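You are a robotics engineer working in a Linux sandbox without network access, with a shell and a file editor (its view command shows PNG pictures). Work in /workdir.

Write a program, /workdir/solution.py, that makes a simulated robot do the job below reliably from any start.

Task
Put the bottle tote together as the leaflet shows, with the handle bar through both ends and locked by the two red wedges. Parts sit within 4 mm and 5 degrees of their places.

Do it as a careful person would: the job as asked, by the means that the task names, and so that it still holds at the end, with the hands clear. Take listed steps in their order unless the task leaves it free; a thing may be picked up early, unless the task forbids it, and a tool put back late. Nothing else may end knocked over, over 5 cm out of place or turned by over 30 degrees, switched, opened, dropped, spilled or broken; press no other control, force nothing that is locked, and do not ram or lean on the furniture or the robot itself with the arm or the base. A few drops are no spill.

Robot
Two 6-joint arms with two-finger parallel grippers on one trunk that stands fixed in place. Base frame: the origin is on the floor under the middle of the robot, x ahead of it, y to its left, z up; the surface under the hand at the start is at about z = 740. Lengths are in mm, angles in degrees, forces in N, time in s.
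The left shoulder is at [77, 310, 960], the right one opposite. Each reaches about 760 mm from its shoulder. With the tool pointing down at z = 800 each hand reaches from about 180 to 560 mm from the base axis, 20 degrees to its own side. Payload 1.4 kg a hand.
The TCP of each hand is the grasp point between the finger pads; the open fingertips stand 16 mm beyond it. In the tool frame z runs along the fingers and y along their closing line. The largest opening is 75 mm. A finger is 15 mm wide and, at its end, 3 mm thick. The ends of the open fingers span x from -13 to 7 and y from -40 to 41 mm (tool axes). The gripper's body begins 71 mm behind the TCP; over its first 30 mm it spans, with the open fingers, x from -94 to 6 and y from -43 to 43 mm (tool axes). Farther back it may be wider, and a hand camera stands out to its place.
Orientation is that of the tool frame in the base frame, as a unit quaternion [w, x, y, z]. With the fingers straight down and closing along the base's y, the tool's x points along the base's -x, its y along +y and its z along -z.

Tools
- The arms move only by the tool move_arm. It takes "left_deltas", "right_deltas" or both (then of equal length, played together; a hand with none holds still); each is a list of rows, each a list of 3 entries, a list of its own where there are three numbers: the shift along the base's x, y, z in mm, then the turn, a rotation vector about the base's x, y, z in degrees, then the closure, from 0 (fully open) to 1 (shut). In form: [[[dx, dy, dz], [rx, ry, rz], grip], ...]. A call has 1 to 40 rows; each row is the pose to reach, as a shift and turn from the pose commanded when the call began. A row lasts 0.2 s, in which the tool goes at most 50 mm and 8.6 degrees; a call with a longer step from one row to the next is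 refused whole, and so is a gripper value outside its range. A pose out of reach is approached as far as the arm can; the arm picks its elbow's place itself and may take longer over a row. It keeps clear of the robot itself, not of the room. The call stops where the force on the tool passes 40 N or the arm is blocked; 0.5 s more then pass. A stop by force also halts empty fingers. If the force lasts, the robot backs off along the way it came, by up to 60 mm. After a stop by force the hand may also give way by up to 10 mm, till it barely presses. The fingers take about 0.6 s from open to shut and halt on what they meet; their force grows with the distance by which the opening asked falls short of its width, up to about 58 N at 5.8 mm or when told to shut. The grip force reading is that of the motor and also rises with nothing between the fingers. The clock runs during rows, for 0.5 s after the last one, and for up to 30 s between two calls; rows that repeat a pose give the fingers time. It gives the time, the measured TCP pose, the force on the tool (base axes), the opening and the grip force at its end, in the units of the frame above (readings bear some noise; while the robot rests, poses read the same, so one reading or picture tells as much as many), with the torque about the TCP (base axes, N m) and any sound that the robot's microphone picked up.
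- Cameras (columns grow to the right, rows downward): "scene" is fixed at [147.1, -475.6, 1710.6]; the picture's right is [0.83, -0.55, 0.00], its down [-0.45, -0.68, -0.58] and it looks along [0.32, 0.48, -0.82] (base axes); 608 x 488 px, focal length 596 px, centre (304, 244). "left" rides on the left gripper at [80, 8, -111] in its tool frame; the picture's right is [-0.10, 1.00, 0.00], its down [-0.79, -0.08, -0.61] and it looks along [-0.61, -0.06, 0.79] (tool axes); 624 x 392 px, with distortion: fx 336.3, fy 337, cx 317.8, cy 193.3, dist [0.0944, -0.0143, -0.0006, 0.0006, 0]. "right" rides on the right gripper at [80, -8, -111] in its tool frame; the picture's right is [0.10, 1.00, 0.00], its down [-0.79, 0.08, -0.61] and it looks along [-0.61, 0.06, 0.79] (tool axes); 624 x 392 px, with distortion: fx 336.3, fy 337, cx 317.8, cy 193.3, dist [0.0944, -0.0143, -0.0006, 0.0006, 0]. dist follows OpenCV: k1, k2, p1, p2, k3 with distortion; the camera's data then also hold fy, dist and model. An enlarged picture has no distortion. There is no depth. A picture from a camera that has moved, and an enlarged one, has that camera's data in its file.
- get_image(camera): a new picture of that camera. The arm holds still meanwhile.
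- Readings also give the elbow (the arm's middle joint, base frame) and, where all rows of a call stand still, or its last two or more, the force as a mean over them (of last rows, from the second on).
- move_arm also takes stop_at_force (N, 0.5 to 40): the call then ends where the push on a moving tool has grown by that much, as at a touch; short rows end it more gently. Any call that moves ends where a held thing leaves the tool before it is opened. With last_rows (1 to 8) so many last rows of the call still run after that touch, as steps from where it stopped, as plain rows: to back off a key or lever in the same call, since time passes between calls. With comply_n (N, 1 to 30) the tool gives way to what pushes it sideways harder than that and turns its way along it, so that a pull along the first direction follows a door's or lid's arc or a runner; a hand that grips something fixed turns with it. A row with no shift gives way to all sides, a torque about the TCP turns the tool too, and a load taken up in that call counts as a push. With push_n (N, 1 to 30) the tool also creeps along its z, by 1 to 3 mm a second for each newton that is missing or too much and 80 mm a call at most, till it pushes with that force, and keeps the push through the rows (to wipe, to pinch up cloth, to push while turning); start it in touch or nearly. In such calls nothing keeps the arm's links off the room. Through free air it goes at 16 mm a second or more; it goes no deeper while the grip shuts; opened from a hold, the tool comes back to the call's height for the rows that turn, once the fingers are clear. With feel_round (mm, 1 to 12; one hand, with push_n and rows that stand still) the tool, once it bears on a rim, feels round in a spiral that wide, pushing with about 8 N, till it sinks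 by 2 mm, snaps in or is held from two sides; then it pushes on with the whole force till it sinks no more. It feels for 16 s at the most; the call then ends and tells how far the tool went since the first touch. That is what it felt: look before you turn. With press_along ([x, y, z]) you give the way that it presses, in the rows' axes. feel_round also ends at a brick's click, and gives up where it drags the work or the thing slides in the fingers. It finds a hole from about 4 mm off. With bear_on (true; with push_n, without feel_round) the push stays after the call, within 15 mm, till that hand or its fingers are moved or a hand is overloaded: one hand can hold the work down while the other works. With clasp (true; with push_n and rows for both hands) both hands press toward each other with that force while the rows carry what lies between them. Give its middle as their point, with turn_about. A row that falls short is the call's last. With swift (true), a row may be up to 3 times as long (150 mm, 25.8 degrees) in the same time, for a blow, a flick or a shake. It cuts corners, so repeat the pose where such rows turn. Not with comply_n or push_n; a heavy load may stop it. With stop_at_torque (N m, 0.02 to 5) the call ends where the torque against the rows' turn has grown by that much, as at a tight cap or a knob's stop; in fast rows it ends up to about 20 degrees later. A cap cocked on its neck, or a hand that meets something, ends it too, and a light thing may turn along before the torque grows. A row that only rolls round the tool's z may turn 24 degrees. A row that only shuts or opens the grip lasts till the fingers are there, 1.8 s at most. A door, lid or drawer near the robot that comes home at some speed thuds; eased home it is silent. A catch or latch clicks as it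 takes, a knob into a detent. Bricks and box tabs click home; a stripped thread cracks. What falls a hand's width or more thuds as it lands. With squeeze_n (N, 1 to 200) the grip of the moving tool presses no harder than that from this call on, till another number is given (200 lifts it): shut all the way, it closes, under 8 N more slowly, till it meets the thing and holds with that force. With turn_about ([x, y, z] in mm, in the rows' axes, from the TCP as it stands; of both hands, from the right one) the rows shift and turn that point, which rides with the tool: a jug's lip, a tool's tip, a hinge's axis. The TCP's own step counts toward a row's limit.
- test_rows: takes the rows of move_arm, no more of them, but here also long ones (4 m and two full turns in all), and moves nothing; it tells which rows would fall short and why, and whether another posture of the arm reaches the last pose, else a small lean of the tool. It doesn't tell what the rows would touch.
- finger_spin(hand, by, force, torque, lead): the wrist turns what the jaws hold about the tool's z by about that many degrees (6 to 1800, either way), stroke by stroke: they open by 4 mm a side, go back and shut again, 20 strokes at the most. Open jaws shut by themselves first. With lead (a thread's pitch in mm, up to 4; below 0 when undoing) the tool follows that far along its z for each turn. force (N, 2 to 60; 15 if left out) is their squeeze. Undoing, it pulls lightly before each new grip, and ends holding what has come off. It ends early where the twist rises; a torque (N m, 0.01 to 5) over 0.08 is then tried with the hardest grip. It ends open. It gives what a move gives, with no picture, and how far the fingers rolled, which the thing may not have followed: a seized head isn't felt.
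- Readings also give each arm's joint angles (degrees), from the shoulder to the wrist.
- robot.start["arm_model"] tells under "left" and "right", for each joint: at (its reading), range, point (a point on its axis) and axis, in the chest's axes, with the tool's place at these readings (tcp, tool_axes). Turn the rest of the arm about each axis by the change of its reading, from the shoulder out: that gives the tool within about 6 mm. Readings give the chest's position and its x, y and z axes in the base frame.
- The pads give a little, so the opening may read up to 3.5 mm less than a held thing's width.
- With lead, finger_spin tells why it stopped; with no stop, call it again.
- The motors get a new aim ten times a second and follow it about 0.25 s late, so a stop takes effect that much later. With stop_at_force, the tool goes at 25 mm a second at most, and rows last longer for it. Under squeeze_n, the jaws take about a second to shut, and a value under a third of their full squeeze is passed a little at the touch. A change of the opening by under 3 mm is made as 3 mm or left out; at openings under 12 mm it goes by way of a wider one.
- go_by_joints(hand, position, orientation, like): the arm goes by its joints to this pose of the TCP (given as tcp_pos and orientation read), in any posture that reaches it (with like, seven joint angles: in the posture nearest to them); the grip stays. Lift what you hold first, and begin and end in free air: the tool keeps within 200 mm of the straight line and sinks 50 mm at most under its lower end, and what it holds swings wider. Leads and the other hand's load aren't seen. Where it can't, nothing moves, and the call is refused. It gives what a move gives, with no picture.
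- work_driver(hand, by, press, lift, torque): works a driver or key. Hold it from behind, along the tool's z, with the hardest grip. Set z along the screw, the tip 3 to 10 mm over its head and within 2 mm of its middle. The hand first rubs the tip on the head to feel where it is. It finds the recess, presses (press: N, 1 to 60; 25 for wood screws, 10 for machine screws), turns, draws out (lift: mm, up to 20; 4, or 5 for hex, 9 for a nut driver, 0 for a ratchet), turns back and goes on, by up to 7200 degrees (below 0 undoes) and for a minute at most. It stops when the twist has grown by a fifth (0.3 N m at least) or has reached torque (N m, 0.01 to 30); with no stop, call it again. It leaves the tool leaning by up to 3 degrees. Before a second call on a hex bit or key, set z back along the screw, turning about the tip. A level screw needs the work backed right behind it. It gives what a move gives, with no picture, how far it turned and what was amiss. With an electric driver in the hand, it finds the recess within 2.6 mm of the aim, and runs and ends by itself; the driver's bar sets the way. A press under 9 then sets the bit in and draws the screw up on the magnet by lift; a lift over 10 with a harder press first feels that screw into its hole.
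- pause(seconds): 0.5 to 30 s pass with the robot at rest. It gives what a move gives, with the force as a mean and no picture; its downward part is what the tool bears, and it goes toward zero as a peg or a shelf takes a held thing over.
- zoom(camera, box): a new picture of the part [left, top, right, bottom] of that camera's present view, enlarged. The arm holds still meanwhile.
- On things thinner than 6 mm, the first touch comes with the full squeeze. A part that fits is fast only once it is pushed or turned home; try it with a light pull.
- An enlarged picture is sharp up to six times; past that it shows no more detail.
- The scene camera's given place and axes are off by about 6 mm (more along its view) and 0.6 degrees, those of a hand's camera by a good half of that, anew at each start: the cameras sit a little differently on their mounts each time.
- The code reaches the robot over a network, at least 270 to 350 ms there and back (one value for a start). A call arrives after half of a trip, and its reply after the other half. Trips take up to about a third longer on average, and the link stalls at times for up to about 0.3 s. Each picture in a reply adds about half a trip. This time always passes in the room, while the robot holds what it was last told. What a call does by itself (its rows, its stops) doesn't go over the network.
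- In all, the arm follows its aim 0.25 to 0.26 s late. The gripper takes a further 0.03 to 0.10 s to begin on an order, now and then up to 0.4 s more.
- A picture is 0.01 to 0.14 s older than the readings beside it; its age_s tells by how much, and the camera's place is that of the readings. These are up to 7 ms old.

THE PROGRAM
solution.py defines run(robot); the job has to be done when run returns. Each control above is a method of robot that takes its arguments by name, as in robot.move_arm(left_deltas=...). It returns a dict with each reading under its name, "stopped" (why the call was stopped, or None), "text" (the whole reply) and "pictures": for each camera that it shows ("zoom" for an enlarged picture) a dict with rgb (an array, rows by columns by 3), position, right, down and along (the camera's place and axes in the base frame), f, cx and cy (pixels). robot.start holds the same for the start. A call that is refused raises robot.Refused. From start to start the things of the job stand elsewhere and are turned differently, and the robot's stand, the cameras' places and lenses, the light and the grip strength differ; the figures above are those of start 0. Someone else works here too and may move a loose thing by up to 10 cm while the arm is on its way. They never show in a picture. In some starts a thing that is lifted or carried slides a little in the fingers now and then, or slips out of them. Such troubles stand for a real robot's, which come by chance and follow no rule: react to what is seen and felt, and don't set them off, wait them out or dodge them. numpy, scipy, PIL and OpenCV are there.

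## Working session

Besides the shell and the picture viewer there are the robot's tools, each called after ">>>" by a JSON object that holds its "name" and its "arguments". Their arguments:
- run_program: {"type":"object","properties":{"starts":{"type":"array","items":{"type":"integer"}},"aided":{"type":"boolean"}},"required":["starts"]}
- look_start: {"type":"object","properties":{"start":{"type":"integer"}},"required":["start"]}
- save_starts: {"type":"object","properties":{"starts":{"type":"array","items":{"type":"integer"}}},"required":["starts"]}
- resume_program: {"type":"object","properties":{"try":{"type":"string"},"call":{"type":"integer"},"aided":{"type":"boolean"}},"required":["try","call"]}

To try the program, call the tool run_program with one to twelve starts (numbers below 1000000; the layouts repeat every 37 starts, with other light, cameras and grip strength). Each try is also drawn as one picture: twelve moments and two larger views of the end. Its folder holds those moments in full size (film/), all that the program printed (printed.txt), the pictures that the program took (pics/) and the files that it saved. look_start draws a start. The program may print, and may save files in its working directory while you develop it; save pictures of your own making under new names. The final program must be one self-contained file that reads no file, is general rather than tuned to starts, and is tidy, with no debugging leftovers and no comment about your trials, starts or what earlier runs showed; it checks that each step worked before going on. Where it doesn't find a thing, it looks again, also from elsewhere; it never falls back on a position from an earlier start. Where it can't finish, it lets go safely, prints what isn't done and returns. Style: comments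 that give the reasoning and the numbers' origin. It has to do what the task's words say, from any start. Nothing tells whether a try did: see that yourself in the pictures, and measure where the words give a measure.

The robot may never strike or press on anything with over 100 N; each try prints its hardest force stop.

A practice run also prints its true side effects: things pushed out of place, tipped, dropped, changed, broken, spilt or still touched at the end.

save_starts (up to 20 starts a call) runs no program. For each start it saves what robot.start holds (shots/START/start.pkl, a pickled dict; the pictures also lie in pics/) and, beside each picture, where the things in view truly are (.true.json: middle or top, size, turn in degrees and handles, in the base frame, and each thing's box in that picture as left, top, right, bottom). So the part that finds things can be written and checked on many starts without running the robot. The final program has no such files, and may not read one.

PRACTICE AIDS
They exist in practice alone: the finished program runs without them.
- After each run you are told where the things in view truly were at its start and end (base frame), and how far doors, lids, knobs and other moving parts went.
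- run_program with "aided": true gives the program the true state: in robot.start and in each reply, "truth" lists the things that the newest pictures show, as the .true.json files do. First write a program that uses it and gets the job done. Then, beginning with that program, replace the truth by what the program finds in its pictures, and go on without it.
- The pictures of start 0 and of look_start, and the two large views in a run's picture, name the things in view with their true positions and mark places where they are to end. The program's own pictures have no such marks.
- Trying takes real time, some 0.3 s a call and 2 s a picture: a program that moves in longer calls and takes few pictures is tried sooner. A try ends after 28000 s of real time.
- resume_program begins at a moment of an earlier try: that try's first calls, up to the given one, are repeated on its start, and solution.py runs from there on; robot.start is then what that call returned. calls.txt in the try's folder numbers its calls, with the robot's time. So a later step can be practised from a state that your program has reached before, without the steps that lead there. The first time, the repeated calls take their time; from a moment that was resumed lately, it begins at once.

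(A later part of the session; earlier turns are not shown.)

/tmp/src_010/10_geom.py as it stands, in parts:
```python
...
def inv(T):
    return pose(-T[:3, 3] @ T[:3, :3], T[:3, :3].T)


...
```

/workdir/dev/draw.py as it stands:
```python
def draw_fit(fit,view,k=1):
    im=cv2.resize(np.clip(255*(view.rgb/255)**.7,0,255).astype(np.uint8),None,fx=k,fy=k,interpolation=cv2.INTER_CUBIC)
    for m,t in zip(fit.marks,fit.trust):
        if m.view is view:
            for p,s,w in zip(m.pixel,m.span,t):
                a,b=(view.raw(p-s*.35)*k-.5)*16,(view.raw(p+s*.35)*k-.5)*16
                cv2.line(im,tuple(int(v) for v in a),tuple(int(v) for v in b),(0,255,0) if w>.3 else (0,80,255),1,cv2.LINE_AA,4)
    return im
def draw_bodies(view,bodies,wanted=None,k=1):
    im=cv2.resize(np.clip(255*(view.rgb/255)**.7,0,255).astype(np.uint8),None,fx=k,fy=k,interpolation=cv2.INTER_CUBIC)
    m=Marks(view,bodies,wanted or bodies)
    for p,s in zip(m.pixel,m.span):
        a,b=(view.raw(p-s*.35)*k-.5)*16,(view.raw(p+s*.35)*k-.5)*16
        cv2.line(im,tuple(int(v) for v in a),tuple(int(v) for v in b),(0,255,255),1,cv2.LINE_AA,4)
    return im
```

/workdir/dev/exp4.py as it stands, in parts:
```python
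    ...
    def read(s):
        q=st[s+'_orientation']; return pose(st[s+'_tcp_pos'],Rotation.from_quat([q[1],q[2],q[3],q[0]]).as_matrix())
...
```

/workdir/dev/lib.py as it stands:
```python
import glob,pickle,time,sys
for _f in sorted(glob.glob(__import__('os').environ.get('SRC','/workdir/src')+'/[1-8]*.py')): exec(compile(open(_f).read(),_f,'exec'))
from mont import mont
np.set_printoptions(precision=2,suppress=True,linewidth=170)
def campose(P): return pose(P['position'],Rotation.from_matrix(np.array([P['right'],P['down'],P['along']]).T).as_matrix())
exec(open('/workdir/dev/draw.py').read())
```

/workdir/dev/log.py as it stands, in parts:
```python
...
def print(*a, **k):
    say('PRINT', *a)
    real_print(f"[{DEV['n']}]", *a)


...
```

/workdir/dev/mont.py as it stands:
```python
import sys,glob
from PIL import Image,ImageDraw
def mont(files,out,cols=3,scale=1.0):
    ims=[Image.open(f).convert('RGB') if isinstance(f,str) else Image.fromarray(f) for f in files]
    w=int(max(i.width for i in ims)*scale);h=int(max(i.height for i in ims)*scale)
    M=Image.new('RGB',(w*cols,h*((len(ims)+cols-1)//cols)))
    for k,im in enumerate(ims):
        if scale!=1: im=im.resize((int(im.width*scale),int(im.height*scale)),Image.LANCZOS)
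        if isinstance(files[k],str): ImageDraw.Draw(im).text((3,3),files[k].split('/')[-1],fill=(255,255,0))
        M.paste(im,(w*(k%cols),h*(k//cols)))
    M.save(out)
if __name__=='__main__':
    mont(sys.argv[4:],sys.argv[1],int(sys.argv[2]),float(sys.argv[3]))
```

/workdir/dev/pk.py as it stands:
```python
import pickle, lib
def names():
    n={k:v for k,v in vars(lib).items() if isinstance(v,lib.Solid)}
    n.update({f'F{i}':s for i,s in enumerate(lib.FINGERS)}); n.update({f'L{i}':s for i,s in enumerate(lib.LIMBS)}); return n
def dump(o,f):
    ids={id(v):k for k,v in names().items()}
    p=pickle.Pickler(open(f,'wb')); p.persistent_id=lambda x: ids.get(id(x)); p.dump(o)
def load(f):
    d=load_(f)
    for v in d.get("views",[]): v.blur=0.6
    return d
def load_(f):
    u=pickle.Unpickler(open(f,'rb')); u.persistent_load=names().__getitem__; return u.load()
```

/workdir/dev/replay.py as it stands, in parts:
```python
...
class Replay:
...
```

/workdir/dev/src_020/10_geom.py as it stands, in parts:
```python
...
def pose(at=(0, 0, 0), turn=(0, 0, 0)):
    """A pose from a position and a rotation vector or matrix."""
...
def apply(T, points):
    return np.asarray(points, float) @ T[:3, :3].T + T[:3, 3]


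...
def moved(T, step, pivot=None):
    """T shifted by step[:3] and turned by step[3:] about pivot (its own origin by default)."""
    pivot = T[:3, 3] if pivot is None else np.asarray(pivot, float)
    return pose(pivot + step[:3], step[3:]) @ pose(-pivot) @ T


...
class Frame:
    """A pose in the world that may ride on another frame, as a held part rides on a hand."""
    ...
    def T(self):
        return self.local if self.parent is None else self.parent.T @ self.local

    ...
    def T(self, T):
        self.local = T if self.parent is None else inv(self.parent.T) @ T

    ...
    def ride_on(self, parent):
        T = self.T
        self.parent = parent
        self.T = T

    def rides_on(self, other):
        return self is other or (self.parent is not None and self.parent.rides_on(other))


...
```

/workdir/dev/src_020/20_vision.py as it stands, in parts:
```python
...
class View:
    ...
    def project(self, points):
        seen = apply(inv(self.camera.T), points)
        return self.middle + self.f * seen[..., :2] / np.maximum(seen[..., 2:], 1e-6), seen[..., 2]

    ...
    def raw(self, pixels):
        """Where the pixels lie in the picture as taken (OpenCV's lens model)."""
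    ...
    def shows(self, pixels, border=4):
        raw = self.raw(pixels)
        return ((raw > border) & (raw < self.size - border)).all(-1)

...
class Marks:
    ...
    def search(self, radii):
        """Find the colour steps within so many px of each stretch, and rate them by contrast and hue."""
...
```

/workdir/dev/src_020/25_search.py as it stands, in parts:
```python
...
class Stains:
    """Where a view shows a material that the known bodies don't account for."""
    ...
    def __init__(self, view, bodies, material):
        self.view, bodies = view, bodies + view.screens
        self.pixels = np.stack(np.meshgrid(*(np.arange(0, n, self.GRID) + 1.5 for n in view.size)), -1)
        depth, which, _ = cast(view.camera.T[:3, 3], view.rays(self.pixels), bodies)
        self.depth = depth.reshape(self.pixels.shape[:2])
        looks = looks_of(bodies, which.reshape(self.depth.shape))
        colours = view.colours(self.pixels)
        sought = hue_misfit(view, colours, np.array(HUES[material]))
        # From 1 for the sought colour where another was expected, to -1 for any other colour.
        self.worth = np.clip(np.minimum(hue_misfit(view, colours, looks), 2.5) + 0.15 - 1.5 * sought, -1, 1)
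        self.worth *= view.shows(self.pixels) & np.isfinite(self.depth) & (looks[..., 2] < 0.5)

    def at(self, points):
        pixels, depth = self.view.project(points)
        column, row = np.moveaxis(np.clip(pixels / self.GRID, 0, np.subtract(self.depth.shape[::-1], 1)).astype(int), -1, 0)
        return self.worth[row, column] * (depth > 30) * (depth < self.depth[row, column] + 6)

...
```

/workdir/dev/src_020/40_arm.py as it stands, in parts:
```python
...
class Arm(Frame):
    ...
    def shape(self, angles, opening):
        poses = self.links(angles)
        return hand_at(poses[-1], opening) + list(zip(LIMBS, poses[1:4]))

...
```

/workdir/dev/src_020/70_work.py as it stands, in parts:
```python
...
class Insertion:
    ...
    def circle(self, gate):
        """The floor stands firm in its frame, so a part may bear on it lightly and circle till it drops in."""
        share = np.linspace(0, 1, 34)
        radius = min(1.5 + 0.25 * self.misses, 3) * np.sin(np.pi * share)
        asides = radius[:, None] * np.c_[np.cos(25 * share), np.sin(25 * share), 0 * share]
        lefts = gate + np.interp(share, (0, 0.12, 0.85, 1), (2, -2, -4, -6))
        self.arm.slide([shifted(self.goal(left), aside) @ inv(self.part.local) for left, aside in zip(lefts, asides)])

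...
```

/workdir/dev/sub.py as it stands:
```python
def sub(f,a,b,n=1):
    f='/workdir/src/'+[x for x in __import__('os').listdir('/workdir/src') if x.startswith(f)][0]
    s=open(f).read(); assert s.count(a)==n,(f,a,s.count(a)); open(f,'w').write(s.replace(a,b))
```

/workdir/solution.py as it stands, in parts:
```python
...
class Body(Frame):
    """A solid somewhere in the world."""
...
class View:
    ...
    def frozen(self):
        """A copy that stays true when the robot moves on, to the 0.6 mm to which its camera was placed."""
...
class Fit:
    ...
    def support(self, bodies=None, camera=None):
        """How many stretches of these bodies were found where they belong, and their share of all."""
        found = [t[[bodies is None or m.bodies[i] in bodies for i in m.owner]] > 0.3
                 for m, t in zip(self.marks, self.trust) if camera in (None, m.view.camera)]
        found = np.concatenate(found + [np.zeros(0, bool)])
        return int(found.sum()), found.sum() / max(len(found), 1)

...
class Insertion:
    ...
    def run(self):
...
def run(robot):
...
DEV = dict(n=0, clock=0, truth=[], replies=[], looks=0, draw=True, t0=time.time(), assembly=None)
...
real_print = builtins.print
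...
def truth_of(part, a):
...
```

View /workdir/runs/020_start52/L320.jpg

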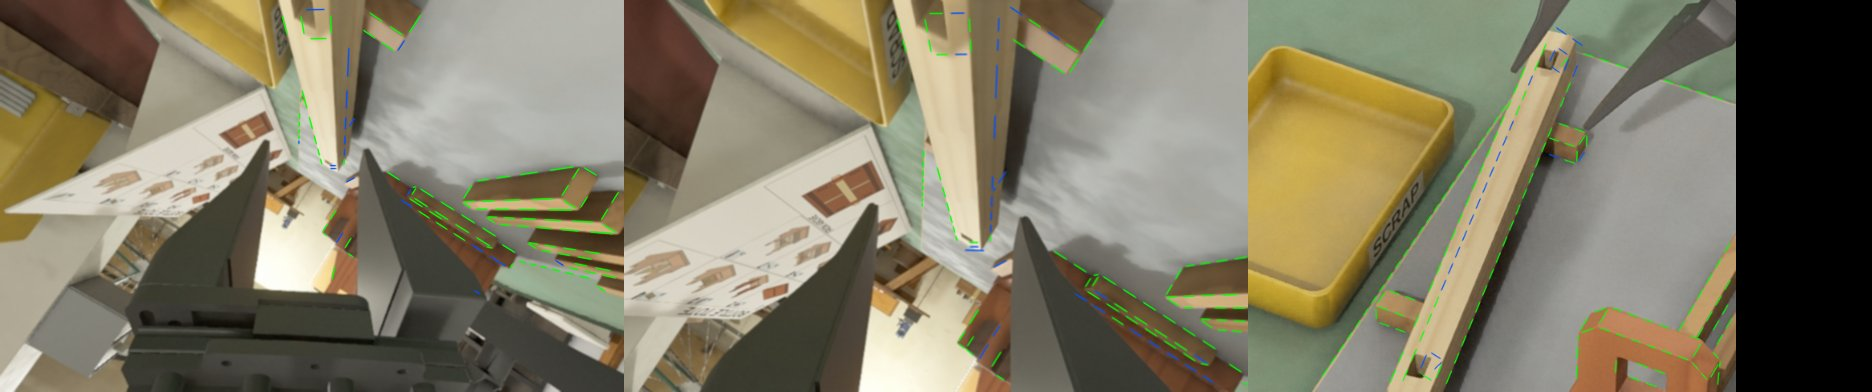

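```bash
cd /workdir; export OMP_NUM_THREADS=1; python3 dev/mont.py /tmp/m.png 1 0.8 runs/020_start39/L149.jpg runs/020_start50/L339.jpg; cat dev/t48.py; grep -h -B1 "lifted" runs/020_start*/log.txt | grep look | sed -e 's/sd\[[^]]*\]//' | python3 -c "
import sys,re,numpy as np
E=[]
for l in sys.stdin:
    m=re.search(r'ERR \[([^\]]*)\]',l)
    if m:
        e=np.array(m.group(1).split(),float); E.append(np.abs(e).max())
        if E[-1]>4: print(re.sub(' +',' ',l.strip())[:200])
print(len(E),np.percentile(E,[50,90,95]))
"
```

```text
"""Replays a try with its own solution.py and stores the inputs of each spot call: t48.py RUN FROM TO"""
import sys,os,types,glob,pickle
run_,lo,stop=sys.argv[1],int(sys.argv[2]),int(sys.argv[3])
lib=types.ModuleType('lib'); sys.modules['lib']=lib; lib.__dict__.update(glob=glob,pickle=pickle,sys=sys)
exec(compile(open(f'/workdir/runs/{run_}/solution.py').read(),'sol','exec'),lib.__dict__)
from replay import *
import pk
R=Replay('/workdir/runs/'+run_,stop); os.makedirs('/tmp/spots',exist_ok=True); os.makedirs('/tmp/rp',exist_ok=True); os.chdir('/tmp/rp'); DEV['draw']=False
o=Bench.spot
def spot(self,part,views,*a):
    before=part.T; bodies=[Body(b.name,b.solid,b.T) for b in self.bodies]; r=o(self,part,views,*a)
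    if R.k>=lo: pk.dump(dict(views=views,bodies=bodies,solid=part.solid,before=before,after=part.T,ok=r,truth=R.log[R.k][2].get('truth'),trunk=self.trunk.T),f'/tmp/spots/{run_}_{R.k}.pk'); real_print(R.k,part.name,r,flush=True)
    return r
Bench.spot=spot
try: lib.run(R)
except Done: pass
[149 400s r 569] look l:167/0.91 s:134/0.81 | short divider 47/0.82 w0.39 [-64.6 194.7 70.2] yaw 0.6 up [ 1.2 -7.7] ERR [-39.6 4.7 0.2] yaw 0.6 truetilt 0
[332 923s r 1537] look r:57/0.93 s:113/0.93 | bar 64/0.89 w0.74 [ 159.8 -280.7 50.3] yaw -89.1 up [-20.3 -1.7] ERR [ 2.8 -1.7 -6.7] yaw -1.1 truetilt 20
[131 330s r 425] look r:184/0.95 | long divider 15/1.00 w1.00 [ 30.2 -280.2 66. ] yaw -89.5 up [0.6 1.9] ERR [ 0.2 -1.2 -5. ] yaw -0.5 truetilt 1
[339 821s r 1286] look r:162/0.95 | rail 1 37/0.95 w0.94 [ -76.1 -353.1 56. ] yaw -89.8 up [-0.2 1.2] ERR [ -0.1 -38.1 0. ] yaw 0.2 truetilt 0
[155 428s r 698] look l:177/0.92 s:108/0.84 | short divider 22/0.85 w0.52 [-22.4 190.3 57.5] yaw 1.6 up [0.8 0.4] ERR [ 3.6 0.3 -11.5] yaw 1.6 truetilt 0
[163 396s r 554] look l:173/0.90 s:125/0.94 | short divider 26/0.93 w0.63 [-22.8 190.3 60.2] yaw 1.4 up [0.4 0.2] ERR [ 2.2 1.3 -8.8] yaw 1.4 truetilt 0
[254 600s r 922] look r:138/0.90 s:74/0.73 | rail 1 45/0.92 w0.40 [ -80.5 -272.1 57.2] yaw -90.3 up [-0.7 -0.8] ERR [-0.5 6.9 0.2] yaw -0.3 truetilt 1
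[295 704s r 1116] look r:55/0.93 s:75/0.74 | bar 57/0.77 w0.70 [ 161.8 -280.6 48.2] yaw -90.0 up [-20. -1.1] ERR [ 2.8 -1.6 -5.8] yaw -1.0 truetilt 19
[450 1147s r 2225] look r:48/0.59 s:157/0.68 | bar 40/0.89 w0.42 [ 154.5 -280.7 46.1] yaw -89.9 up [-12. 1.] ERR [ 9.5 -3.7 -3.9] yaw 0.1 truetilt 12
100 [1.    4.    6.995]
```

View /tmp/m.png

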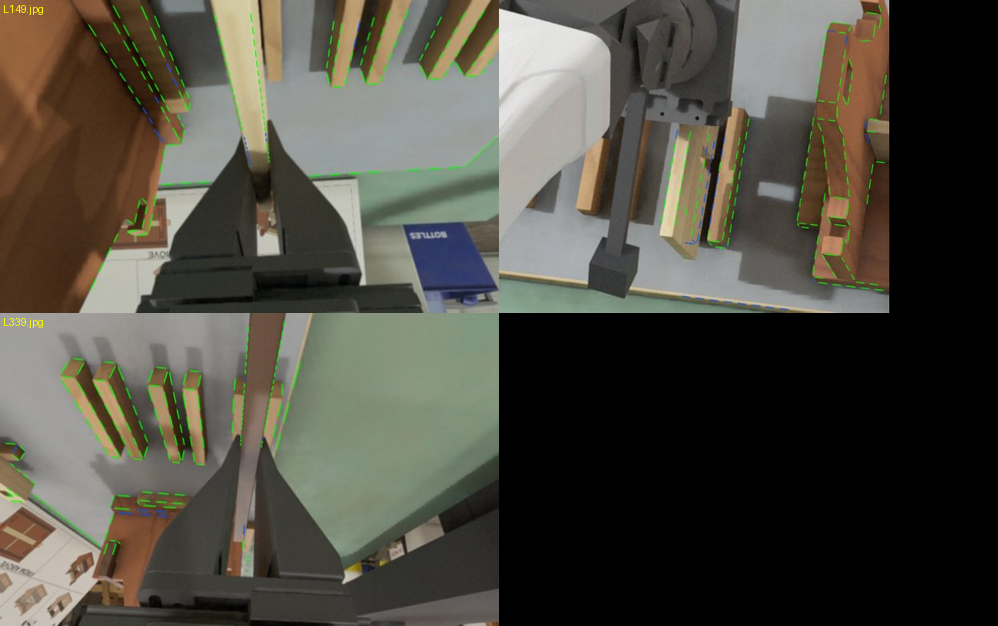

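```bash
cd /workdir; export OMP_NUM_THREADS=1; cat dev/replay.py dev/pk.py; cat dev/t50.py; ls /tmp/spots | head -3; df -h /tmp | tail -1
```

```text
"""Replays a recorded try offline: from replay import *; R=Replay('runs/010_start0')"""
from lib import *
import os
from PIL import Image
class Done(BaseException): pass
class Replay:
    class Refused(Exception): pass
    def __init__(self,folder,stop=10**9):
        self.log=pickle.load(open(folder+'/log.pkl','rb')); self.k=0; self.stop=stop
        self.files=[f for f in sorted(glob.glob(folder+'/pics/*.png'),key=lambda f:int(os.path.basename(f).split('_')[0])) if not os.path.basename(f).startswith('000')]
        self.start=self.log[0][2]; self.p=0
        for p in self.start['pictures'].values(): p['rgb']=cv2.imdecode(p['rgb'],1)
    def __getattr__(self,name):
        def call(**kw):
            self.k+=1
            if self.k>self.stop or self.k>=len(self.log): raise Done()
            n,k0,r=self.log[self.k]
            if n!=name: print('DIVERGED',self.k,n,name); raise Done()
            r=dict(r); r['pictures']={c:dict(p) for c,p in r['pictures'].items()}
            for p in r['pictures'].values():
                p['rgb']=np.array(Image.open(self.files[self.p]).convert('RGB')); self.p+=1
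            return r
        return call
def use_log():
    g=sys.modules['lib'].__dict__
    exec(open('/workdir/dev/log.py').read(),g); g['DEV']['draw']=False
    return g
import pickle, lib
def names():
    n={k:v for k,v in vars(lib).items() if isinstance(v,lib.Solid)}
    n.update({f'F{i}':s for i,s in enumerate(lib.FINGERS)}); n.update({f'L{i}':s for i,s in enumerate(lib.LIMBS)}); return n
def dump(o,f):
    ids={id(v):k for k,v in names().items()}
    p=pickle.Pickler(open(f,'wb')); p.persistent_id=lambda x: ids.get(id(x)); p.dump(o)
def load(f):
    d=load_(f)
    for v in d.get("views",[]): v.blur=0.6
    return d
def load_(f):
    u=pickle.Unpickler(open(f,'rb')); u.persistent_load=names().__getitem__; return u.load()
"""Runs spot on stored inputs."""
from lib import *
import pk,types
for f in sys.argv[1:]:
    d=pk.load(f if '/' in f else f'/tmp/spots/{f}.pk'); part=Body('p',d['solid'],d['before']); part.lost=True
    B=types.SimpleNamespace(bodies=d['bodies']); B.shown=lambda p,fit: Bench.shown(B,p,fit)
    t=time.time(); r=Bench.spot(B,part,d['views'],0.72); print(f,r,'lost',part.lost,part.centre,part.T[:3,0],'was',d['ok'],apply(d['after'],part.pivot),'%.0fs'%(time.time()-t),flush=True)
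018_start11_109.pk
018_start11_110.pk
018_start11_111.pk
/dev/vda        252G   10G   72G  13% /
```

```bash
cd /workdir; export OMP_NUM_THREADS=1; cat > dev/t52.py <<'E'
"""Replays a try with its own solution.py and stores the inputs of each thorough seek of a held part: t52.py RUN TO"""
import sys,os,types,glob,pickle
run_,stop=sys.argv[1],int(sys.argv[2])
lib=types.ModuleType('lib'); sys.modules['lib']=lib; lib.__dict__.update(glob=glob,pickle=pickle,sys=sys)
exec(compile(open(f'/workdir/runs/{run_}/solution.py').read(),'sol','exec'),lib.__dict__)
from replay import *
import pk
R=Replay('/workdir/runs/'+run_,stop); os.makedirs('/tmp/held',exist_ok=True); os.makedirs('/tmp/rp'+run_,exist_ok=True); os.chdir('/tmp/rp'+run_); DEV['draw']=False
o=lib.seek
def seek(part,spread,views,bodies,loose=None,thorough=False):
    before=part.local; r=o(part,spread,views,bodies,loose,thorough)
    if thorough and loose:
        vs=[v.frozen() for v in views]
        for v in vs: v.picture=None
        tool=part.parent and part.parent.T
        pk.dump(dict(views=vs,bodies=[Body(b.name,b.solid,b.T) for b in bodies if b is not part],solid=part.solid,before=tool@before if part.parent else before,after=part.T,tool=tool,
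                     spread=spread,support=r.support([part]),truth=truth_of(part,DEV['assembly'])),f'/tmp/held/{run_}_{R.k}.pk')
        real_print(R.k,part.name,[v.camera.name for v in views],r.support([part]),flush=True)
    return r
lib.seek=seek
try: lib.run(R)
except Done: pass
E
(python3 dev/t52.py 020_start47 94; python3 dev/t52.py 020_start52 480) > /tmp/h1.txt 2>&1 &
python3 dev/t52.py 020_start39 480 > /tmp/h2.txt 2>&1 &
sleep 420; cat /tmp/h1.txt /tmp/h2.txt | cut -c1-150
```

```text
34 near end ['left', 'left', 'scene'] (122, np.float64(0.9242424242424242))
41 near end ['left', 'scene'] (70, np.float64(0.9722222222222222))
[43] the left arm didn't get where it was sent
[45] the left arm didn't get where it was sent
[47] the left arm didn't get where it was sent
53 near end ['left', 'right', 'right', 'scene'] (21, np.float64(0.22580645161290322))
[53] the near end can't be made out in the hand
60 near end ['left', 'right', 'right', 'scene'] (68, np.float64(0.33663366336633666))
[60] the near end can't be made out in the hand
67 near end ['left', 'right', 'right', 'scene'] (18, np.float64(0.14754098360655737))
[67] the near end can't be made out in the hand
[70] the left arm didn't get where it was sent
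[72] the left arm didn't get where it was sent
[74] the left arm didn't get where it was sent
[76] the left arm didn't get where it was sent
[78] the left arm didn't get where it was sent
[80] the left arm didn't get where it was sent
86 near end ['left', 'right', 'right', 'scene'] (15, np.float64(0.14563106796116504))
[86] the near end can't be made out in the hand
[89] the left arm didn't get where it was sent
[91] the left arm didn't get where it was sent
[91] Not finished: the end couldn't be put in.  Still to go in: end, end, long divider, short divider, rail, rail, handle bar, wedge, wedge
[94] the left arm didn't get where it was sent
32 far end ['left', 'left', 'scene'] (110, np.float64(0.8943089430894309))
40 far end ['left', 'scene'] (55, np.float64(0.8870967741935484))
46 far end ['left', 'right', 'right', 'scene'] (217, np.float64(0.9353448275862069))
68 near end ['left', 'scene'] (72, np.float64(0.972972972972973))
76 near end ['left', 'scene'] (57, np.float64(0.95))
82 near end ['left', 'right', 'right', 'scene'] (210, np.float64(0.9292035398230089))
105 long divider ['right', 'right', 'scene'] (88, np.float64(1.0))
113 long divider ['right', 'scene'] (54, np.float64(1.0))
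119 long divider ['right', 'right', 'left', 'left'] (74, np.float64(0.9487179487179487))
144 short divider ['left', 'scene'] (55, np.float64(0.9821428571428571))
152 short divider ['left', 'scene'] (39, np.float64(0.975))
159 short divider ['left', 'left', 'right', 'right', 'scene'] (168, np.float64(0.9438202247191011))
206 rail 1 ['left', 'scene'] (25, np.float64(0.9259259259259259))
214 rail 1 ['left', 'scene'] (31, np.float64(1.0))
223 rail 1 ['left', 'left', 'right', 'right', 'scene'] (129, np.float64(1.0))
260 rail 2 ['right', 'scene'] (90, np.float64(0.9574468085106383))
268 rail 2 ['right', 'scene'] (79, np.float64(1.0))
274 rail 2 ['right', 'left', 'left', 'scene'] (140, np.float64(0.9722222222222222))
304 bar ['right', 'scene'] (87, np.float64(0.925531914893617))
312 bar ['right', 'scene'] (68, np.float64(0.8947368421052632))
[316] the bar has slid in the fingers
320 bar ['right', 'right', 'scene'] (76, np.float64(0.6495726495726496))
[320] the bar has moved
324 bar ['right', 'right', 'scene'] (67, np.float64(0.5630252100840336))
[324] the bar isn't where it was
332 bar ['right', 'right', 'scene'] (79, np.float64(0.5642857142857143))
[332] the bar isn't where it was
340 bar ['right', 'right', 'scene'] (66, np.float64(0.559322033898305))
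[340] the bar isn't where it was
348 bar ['right', 'right', 'scene'] (73, np.float64(0.5658914728682171))
[348] the bar isn't where it was
356 bar ['right', 'right', 'scene'] (74, np.float64(0.6166666666666667))
364 bar ['right', 'scene'] (49, np.float64(0.875))
371 bar ['right', 'left', 'left', 'scene'] (101, np.float64(0.8487394957983193))
33 near end ['left', 'scene'] (68, np.float64(0.9066666666666666))
41 near end ['left', 'scene'] (57, np.float64(0.8260869565217391))
46 near end ['left', 'right', 'right'] (106, np.float64(0.9137931034482759))
65 far end ['left', 'scene'] (75, np.float64(0.9868421052631579))
72 far end ['left', 'scene'] (56, np.float64(0.8235294117647058))
77 far end ['left', 'right', 'right'] (137, np.float64(0.9647887323943662))
100 long divider ['right', 'right', 'scene'] (80, np.float64(1.0))
107 long divider ['right', 'scene'] (40, np.float64(0.975609756097561))
114 long divider ['right', 'right', 'left', 'left', 'scene'] (120, np.float64(0.9302325581395349))
141 short divider ['left', 'left', 'scene'] (54, np.float64(0.9310344827586207))
149 short divider ['left', 'scene'] (48, np.float64(0.8135593220338984))
155 short divider ['left', 'right', 'right', 'scene'] (69, np.float64(0.9324324324324325))
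[156] the short divider has slid in the fingers
163 short divider ['left', 'left', 'right', 'right'] (85, np.float64(0.8854166666666666))
196 rail 2 ['right', 'scene'] (60, np.float64(0.967741935483871))
203 rail 2 ['right', 'scene'] (67, np.float64(0.9710144927536232))
209 rail 2 ['right', 'left', 'left', 'scene'] (164, np.float64(0.9371428571428572))
241 rail 1 ['right', 'scene'] (56, np.float64(0.9655172413793104))
[249] the fingers shut to 0 mm on a width of 40 mm
252 rail 1 ['right', 'scene'] (0, np.float64(0.0))
[252] the rail 1 isn't where it was
262 rail 1 ['right', 'scene'] (115, np.float64(0.9829059829059829))
270 rail 1 ['right', 'scene'] (86, np.float64(1.0))
276 rail 1 ['right', 'left', 'left', 'scene'] (171, np.float64(0.9553072625698324))
280 rail 1 ['left', 'right', 'scene'] (135, np.float64(0.9854014598540146))
294 rail 1 ['left', 'right', 'right', 'scene'] (93, np.float64(0.7948717948717948))
324 bar ['right', 'scene'] (82, np.float64(0.9534883720930233))
332 bar ['right', 'scene'] (66, np.float64(0.9041095890410958))
338 bar ['right', 'left', 'left', 'scene'] (144, np.float64(0.9056603773584906))
385 wedge 2 ['left', 'left', 'scene'] (25, np.float64(0.9615384615384616))
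394 wedge 2 ['left', 'left', 'scene'] (45, np.float64(0.9375))
401 wedge 2 ['left', 'left', 'right', 'right'] (90, np.float64(0.9090909090909091))
424 wedge 1 ['left', 'scene'] (31, np.float64(1.0))
433 wedge 1 ['left', 'left', 'scene'] (29, np.float64(0.8285714285714286))
439 wedge 1 ['left', 'left', 'right', 'right'] (82, np.float64(0.8367346938775511))
```

```bash
cd /workdir; export OMP_NUM_THREADS=1; cat dev/lib.py dev/build.sh; python3 - <<'E'
import sys; sys.path.insert(0,'dev')
from sub import sub
sub('25','''        self.worth *= view.shows(self.pixels) & np.isfinite(self.depth) & (looks[..., 2] < 0.5)
''','''        # Before the room, whose colours aren't known, only the absence of the sought colour tells anything.
        self.worth = view.shows(self.pixels) * np.minimum(self.worth, looks[..., 2] < 0.5)
''')
open('src/25_search.py','a').write('''
def likely_holds(part, views, bodies):
    """Of all the poses to which a held part can slide and swing between the pads, those that best fill the stains."""
    stains = [Stains(view, [body for body in bodies if body is not part], part.solid.material) for view in views]
    pads = part.parent.T @ pose(6 * Z)
    believed = inv(pads) @ part.T
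    inside, found = apply(believed, part.solid.filling), []
    pinched = inside[:700] * (1, 0, 1)
    for angle in range(-120, 121, 8):
        swung = pads @ pose(turn=angle * Y)
        score = sum(stain.at(apply(swung, inside[:150] - pinched[:, None])).mean(1) for stain in stains)
        found.append((score.max(), angle, swung @ pose(-pinched[score.argmax()]) @ believed))
    yield from (T for *_, T in sorted(found, reverse=True)[:6])

''')
E
tail -25 src/25_search.py | head -12
cat > dev/t53.py <<'E'
"""How near the colour search for a held part gets."""
from lib import *
import pk
rng=np.random.default_rng(1)
def off(solid,A,B): return min(np.abs(apply(A,solid.corners)-apply(B@pose(turn=t*Z),solid.corners)).max() for t in (0,180))
for f in sorted(glob.glob('/tmp/held/*.pk')):
    d=pk.load(f)
    if d['tool'] is None or len({v.camera.name for v in d['views']}-{'scene'})<2: continue
    hand=Frame(d['tool']); part=Body('p',d['solid'],inv(d['tool'])@d['after'],hand)
    pads=hand.T@pose(6*Z)
    if 'start47' in f: part.T=d['before']
    else: part.T=moved(part.T,np.r_[pads[:3,:3]@(rng.normal(size=3)*(20,0,20)),pads[:3,1]*rng.uniform(-40,40)],pads[:3,3])
    t=time.time(); P=list(likely_holds(part,d['views'],d['bodies']))
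    print(f[10:-3],round(d['solid'].radius),[round(off(d['solid'],T,d['after'])) for T in P],'%.1fs'%(time.time()-t), np.round([apply(T,part.pivot)-apply(d['after'],part.pivot) for T in P[:2]]).tolist() if 'start47' in f else '',d['truth'] if 'start47' in f else '')
E
python3 dev/t53.py
```

```text
import glob,pickle,time,sys
for _f in sorted(glob.glob(__import__('os').environ.get('SRC','/workdir/src')+'/[1-8]*.py')): exec(compile(open(_f).read(),_f,'exec'))
from mont import mont
np.set_printoptions(precision=2,suppress=True,linewidth=170)
def campose(P): return pose(P['position'],Rotation.from_matrix(np.array([P['right'],P['down'],P['along']]).T).as_matrix())
exec(open('/workdir/dev/draw.py').read())
#!/bin/bash
# usage: build.sh extra files...
cd /workdir; cat src/[0-8]*.py "$@" > solution.py; python3 -m py_compile solution.py
        flips[RANDOM.random(2000) > 0.3] = np.eye(3)
        nudges = Rotation.from_rotvec(vigour * RANDOM.normal(size=(2000, 3)) * (10, 10, 20), degrees=True).as_matrix()
        turns, centres, score = ranked(
            np.concatenate([turns[:kept], nudges @ turns[parents] @ flips]),
            np.concatenate([centres[:kept], centres[parents] + vigour * RANDOM.normal(size=(2000, 3)) * (18, 18, 8)]))
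    best = pose(centres[0], turns[0])
    # Colour tells little about how a slim part is rolled, or which way up it is.
    rolls = range(0, 360, 30) if score[0] > 0.1 else []
    return [best @ pose(turn=roll * solid.long_axis) @ pose(-solid.centre) for roll in rolls]



020_start39_114 95 [12, 28, 32, 11, 49, 56] 2.3s  
020_start39_155 70 [3, 12, 27, 42, 66, 82] 2.2s  
020_start39_163 70 [36, 41, 68, 17, 66, 57] 2.1s  
020_start39_209 117 [231, 229, 228, 228, 234, 196] 1.9s  
020_start39_276 117 [4, 3, 7, 6, 11, 10] 1.6s  
020_start39_280 117 [6, 5, 7, 8, 11, 40] 1.3s  
020_start39_294 117 [8, 14, 48, 45, 114, 125] 2.0s  
020_start39_338 128 [224, 208, 226, 240, 236, 234] 1.6s  
020_start39_401 33 [3, 8, 4, 9, 93, 14] 1.6s  
020_start39_439 33 [3, 7, 4, 7, 14, 22] 1.7s  
020_start39_46 121 [12, 25, 22, 34, 50, 60] 1.2s  
020_start39_77 121 [10, 10, 25, 24, 36, 180] 1.1s  
020_start47_53 121 [239, 205, 241, 222, 230, 197] 1.4s [[-21.0, -27.0, -89.0], [-3.0, -64.0, -75.0]] ERR [ 7.6 46.6 74.1] yaw -7.4 truetilt 18
020_start47_60 121 [46, 56, 71, 45, 78, 168] 1.5s [[33.0, 10.0, -42.0], [32.0, -2.0, -40.0]] ERR [-27.3  -6.2  37.1] yaw 3.7 truetilt 53
020_start47_67 121 [84, 102, 75, 114, 216, 239] 1.5s [[-30.0, -77.0, -63.0], [-29.0, -79.0, -59.0]] ERR [27.1 78.  58.4] yaw -0.8 truetilt 28
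020_start47_86 121 [112, 133, 99, 151, 248, 236] 1.6s [[-2.0, -30.0, -76.0], [2.0, -21.0, -83.0]] ERR [ 4.1 32.3 75.3] yaw -3.5 truetilt 21
020_start52_119 95 [13, 31, 4, 38, 58, 138] 1.7s  
020_start52_159 70 [11, 23, 17, 30, 23, 41] 2.1s  
020_start52_223 117 [256, 257, 242, 244, 240, 236] 2.1s  
020_start52_274 117 [8, 15, 23, 39, 46, 220] 2.0s  
020_start52_371 128 [35, 31, 20, 48, 92, 202] 1.6s  
020_start52_376 128 [20, 5, 36, 133, 33, 199] 1.8s  
020_start52_46 121 [12, 9, 22, 57, 220, 200] 1.6s  
020_start52_82 121 [11, 11, 26, 48, 24, 59] 1.5s  
```

```bash
cd /workdir; export OMP_NUM_THREADS=1; cat > dev/t54.py <<'E'
from lib import *
import pk
ims=[]
for n in sys.argv[1:]:
    d=pk.load(f'/tmp/held/{n}.pk'); hand=Frame(d['tool']); part=Body('p',d['solid'],inv(d['tool'])@d['after'],hand)
    P=list(likely_holds(part,d['views'],d['bodies']))
    S=[Stains(v,d['bodies'],d['solid'].material) for v in d['views']]
    for T in (d['after'],P[0]): print(n,[round(float(s.at(apply(T,d['solid'].filling[:150])).mean()),2) for s in S],(inv(d['tool'])@T)[:3,3].round(),(inv(d['tool'])@T)[:3,0].round(2))
    for s in S[-3:]:
        im=np.clip(s.view.rgb,0,255).astype(np.uint8).copy()
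        w=cv2.resize(s.worth.astype(np.float32),None,fx=3,fy=3,interpolation=cv2.INTER_NEAREST)[:im.shape[0],:im.shape[1]]
        im[w>0.3]=im[w>0.3]*0.5+(0,0,120)
        for T,c in((d['after'],(0,255,0)),(P[0],(255,0,0))):
            for p in s.view.raw(s.view.project(apply(T,d['solid'].filling[:150]))[0]): cv2.circle(im,(int(p[0]),int(p[1])),1,c,-1)
        ims.append(im)
mont(ims,'/tmp/m.png',3,0.7)
E
python3 dev/t54.py 020_start39_209 020_start39_338 020_start52_223
```

```text
020_start39_209 [0.25, -0.78, -0.78, 0.78] [89.  0. 83.] [-0.86  0.01 -0.51]
020_start39_209 [0.45, -0.08, -0.08, -0.07] [-45.   0.  80.] [ 0.48  0.01 -0.88]
020_start39_338 [0.29, -0.0, -0.0, 0.4] [116.  -1.  28.] [-1.    0.01 -0.07]
020_start39_338 [0.98, 0.0, 0.0, 0.0] [-49.  -1.  87.] [-0.62  0.01  0.79]
020_start52_223 [-0.51, -0.47, -0.26, -0.34, 0.49] [-61.   0. 106.] [-0.64 -0.    0.77]
020_start52_223 [-0.08, -0.0, -0.01, 0.0, 0.0] [-29.   0. -99.] [ 0.53 -0.    0.85]
```

View /tmp/m.png

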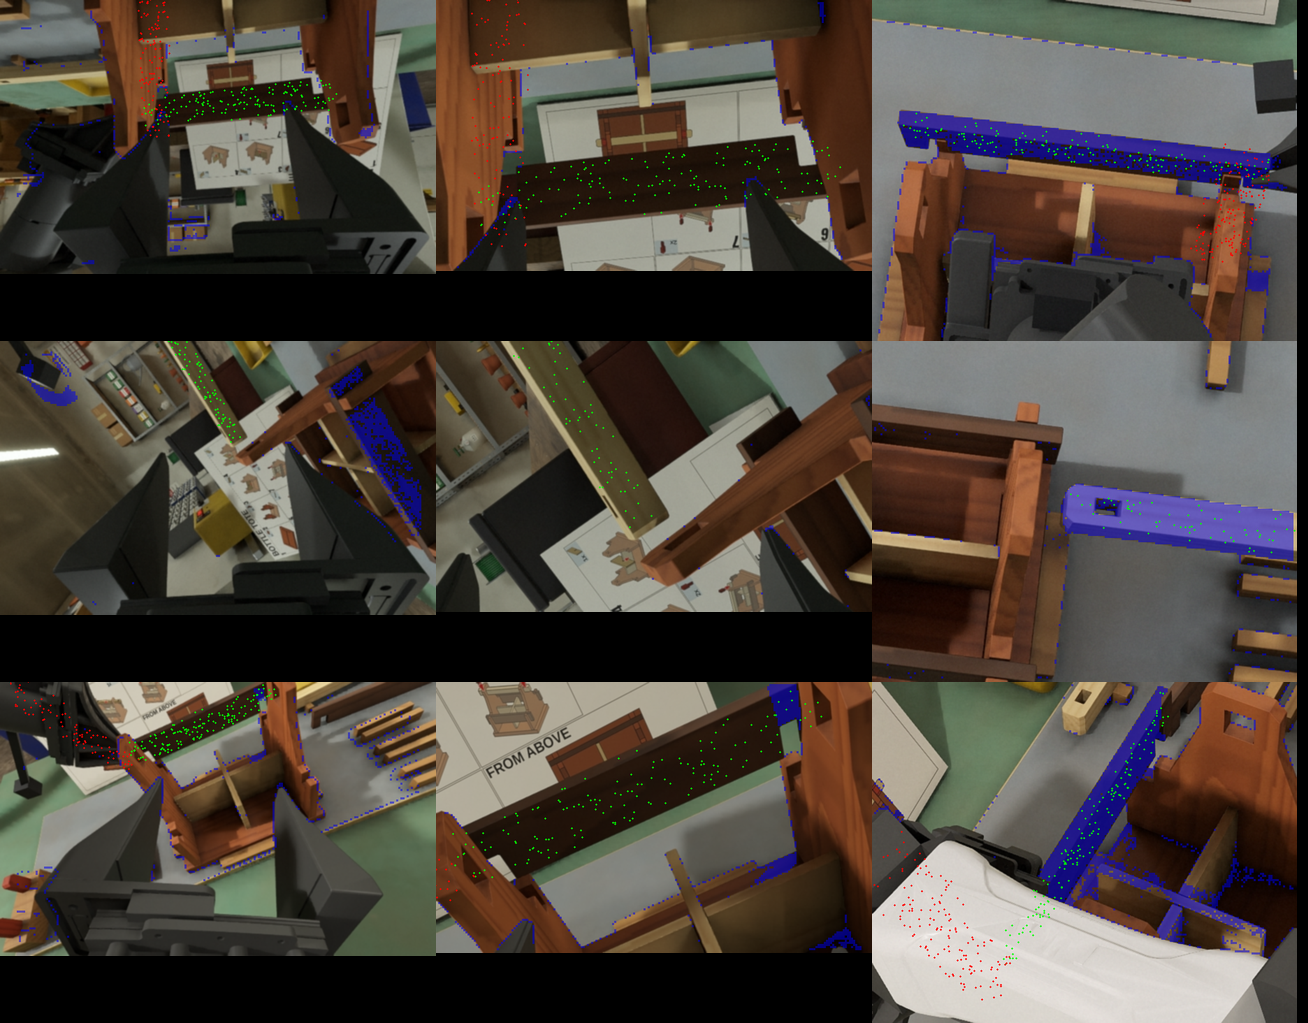

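```bash
cd /workdir; export OMP_NUM_THREADS=1; python3 - <<'E'
import sys; sys.path.insert(0,'dev')
from sub import sub
sub('25','''        # Before the room, whose colours aren't known, only the absence of the sought colour tells anything.
        self.worth = view.shows(self.pixels) * np.minimum(self.worth, looks[..., 2] < 0.5)
''','''        self.worth *= view.shows(self.pixels) & np.isfinite(self.depth) & (looks[..., 2] < 0.5)
''')
sub('25','''    stains = [Stains(view, [body for body in bodies if body is not part], part.solid.material) for view in views]
    pads''','''    others = [body for body in bodies if body is not part]
    stains = [Stains(view, others, part.solid.material) for view in views if not view.camera.rides_on(part.parent)]
    pads''')
sub('25','''    yield from (T for *_, T in sorted(found, reverse=True)[:6])
''','''    yield from (T for *_, T in sorted(found, reverse=True)[:6])
''')
s=open('dev/t53.py').read()
s=s.replace("    pads=hand.T@pose(6*Z)\n","    pads=hand.T@pose(6*Z)\n    for v in d['views']:\n        if np.linalg.norm((inv(hand.T)@v.camera.T)[:3,3]-(80,0,-111))<20: v.camera.ride_on(hand)\n")
s=s.replace("print(f[10:-3]","print(f[19:-3]")
open('dev/t53.py','w').write(s)
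E
sed -i 's/^    yield from.*/&/' src/25_search.py; python3 dev/t53.py
```

```text
39_114 95 [7, 22, 9, 32, 53, 72] 1.3s  
39_155 70 [3, 28, 13, 12, 27, 49] 1.3s  
39_163 70 [17, 5, 6, 16, 30, 37] 0.9s  
39_209 117 [8, 14, 43, 31, 133, 88] 1.3s  
39_276 117 [4, 4, 8, 6, 11, 10] 1.1s  
39_280 117 [5, 8, 4, 23, 23, 15] 0.7s  
39_294 117 [6, 18, 125, 119, 74, 92] 1.2s  
39_338 128 [7, 14, 45, 36, 65, 102] 1.1s  
39_401 33 [22, 46, 87, 49, 47, 42] 0.7s  
39_439 33 [47, 11, 52, 29, 71, 35] 0.7s  
39_46 121 [12, 169, 25, 190, 153, 22] 0.7s  
39_77 121 [10, 10, 25, 32, 36, 180] 0.8s  
47_53 121 [239, 236, 222, 230, 205, 214] 1.1s [[-21.0, -27.0, -89.0], [-7.0, -63.0, -85.0]] ERR [ 7.6 46.6 74.1] yaw -7.4 truetilt 18
47_60 121 [40, 56, 71, 41, 78, 168] 1.1s [[25.0, 9.0, -36.0], [32.0, -2.0, -40.0]] ERR [-27.3  -6.2  37.1] yaw 3.7 truetilt 53
47_67 121 [84, 102, 75, 114, 216, 228] 1.0s [[-30.0, -77.0, -63.0], [-29.0, -79.0, -59.0]] ERR [27.1 78.  58.4] yaw -0.8 truetilt 28
47_86 121 [112, 99, 133, 151, 187, 248] 1.0s [[-2.0, -30.0, -76.0], [0.0, -23.0, -77.0]] ERR [ 4.1 32.3 75.3] yaw -3.5 truetilt 21
52_119 95 [14, 4, 27, 139, 52, 141] 0.7s  
52_159 70 [26, 16, 8, 8, 18, 40] 1.3s  
52_223 117 [10, 14, 21, 49, 89, 235] 1.1s  
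52_274 117 [15, 9, 41, 42, 64, 88] 1.2s  
52_371 128 [39, 16, 48, 37, 70, 36] 1.1s  
52_376 128 [64, 27, 36, 25, 133, 207] 1.2s  
52_394 128 [9, 16, 38, 126, 182, 130] 1.2s  
52_46 121 [33, 10, 10, 45, 211, 177] 1.1s  
52_82 121 [11, 13, 26, 40, 57, 30] 1.1s  
```

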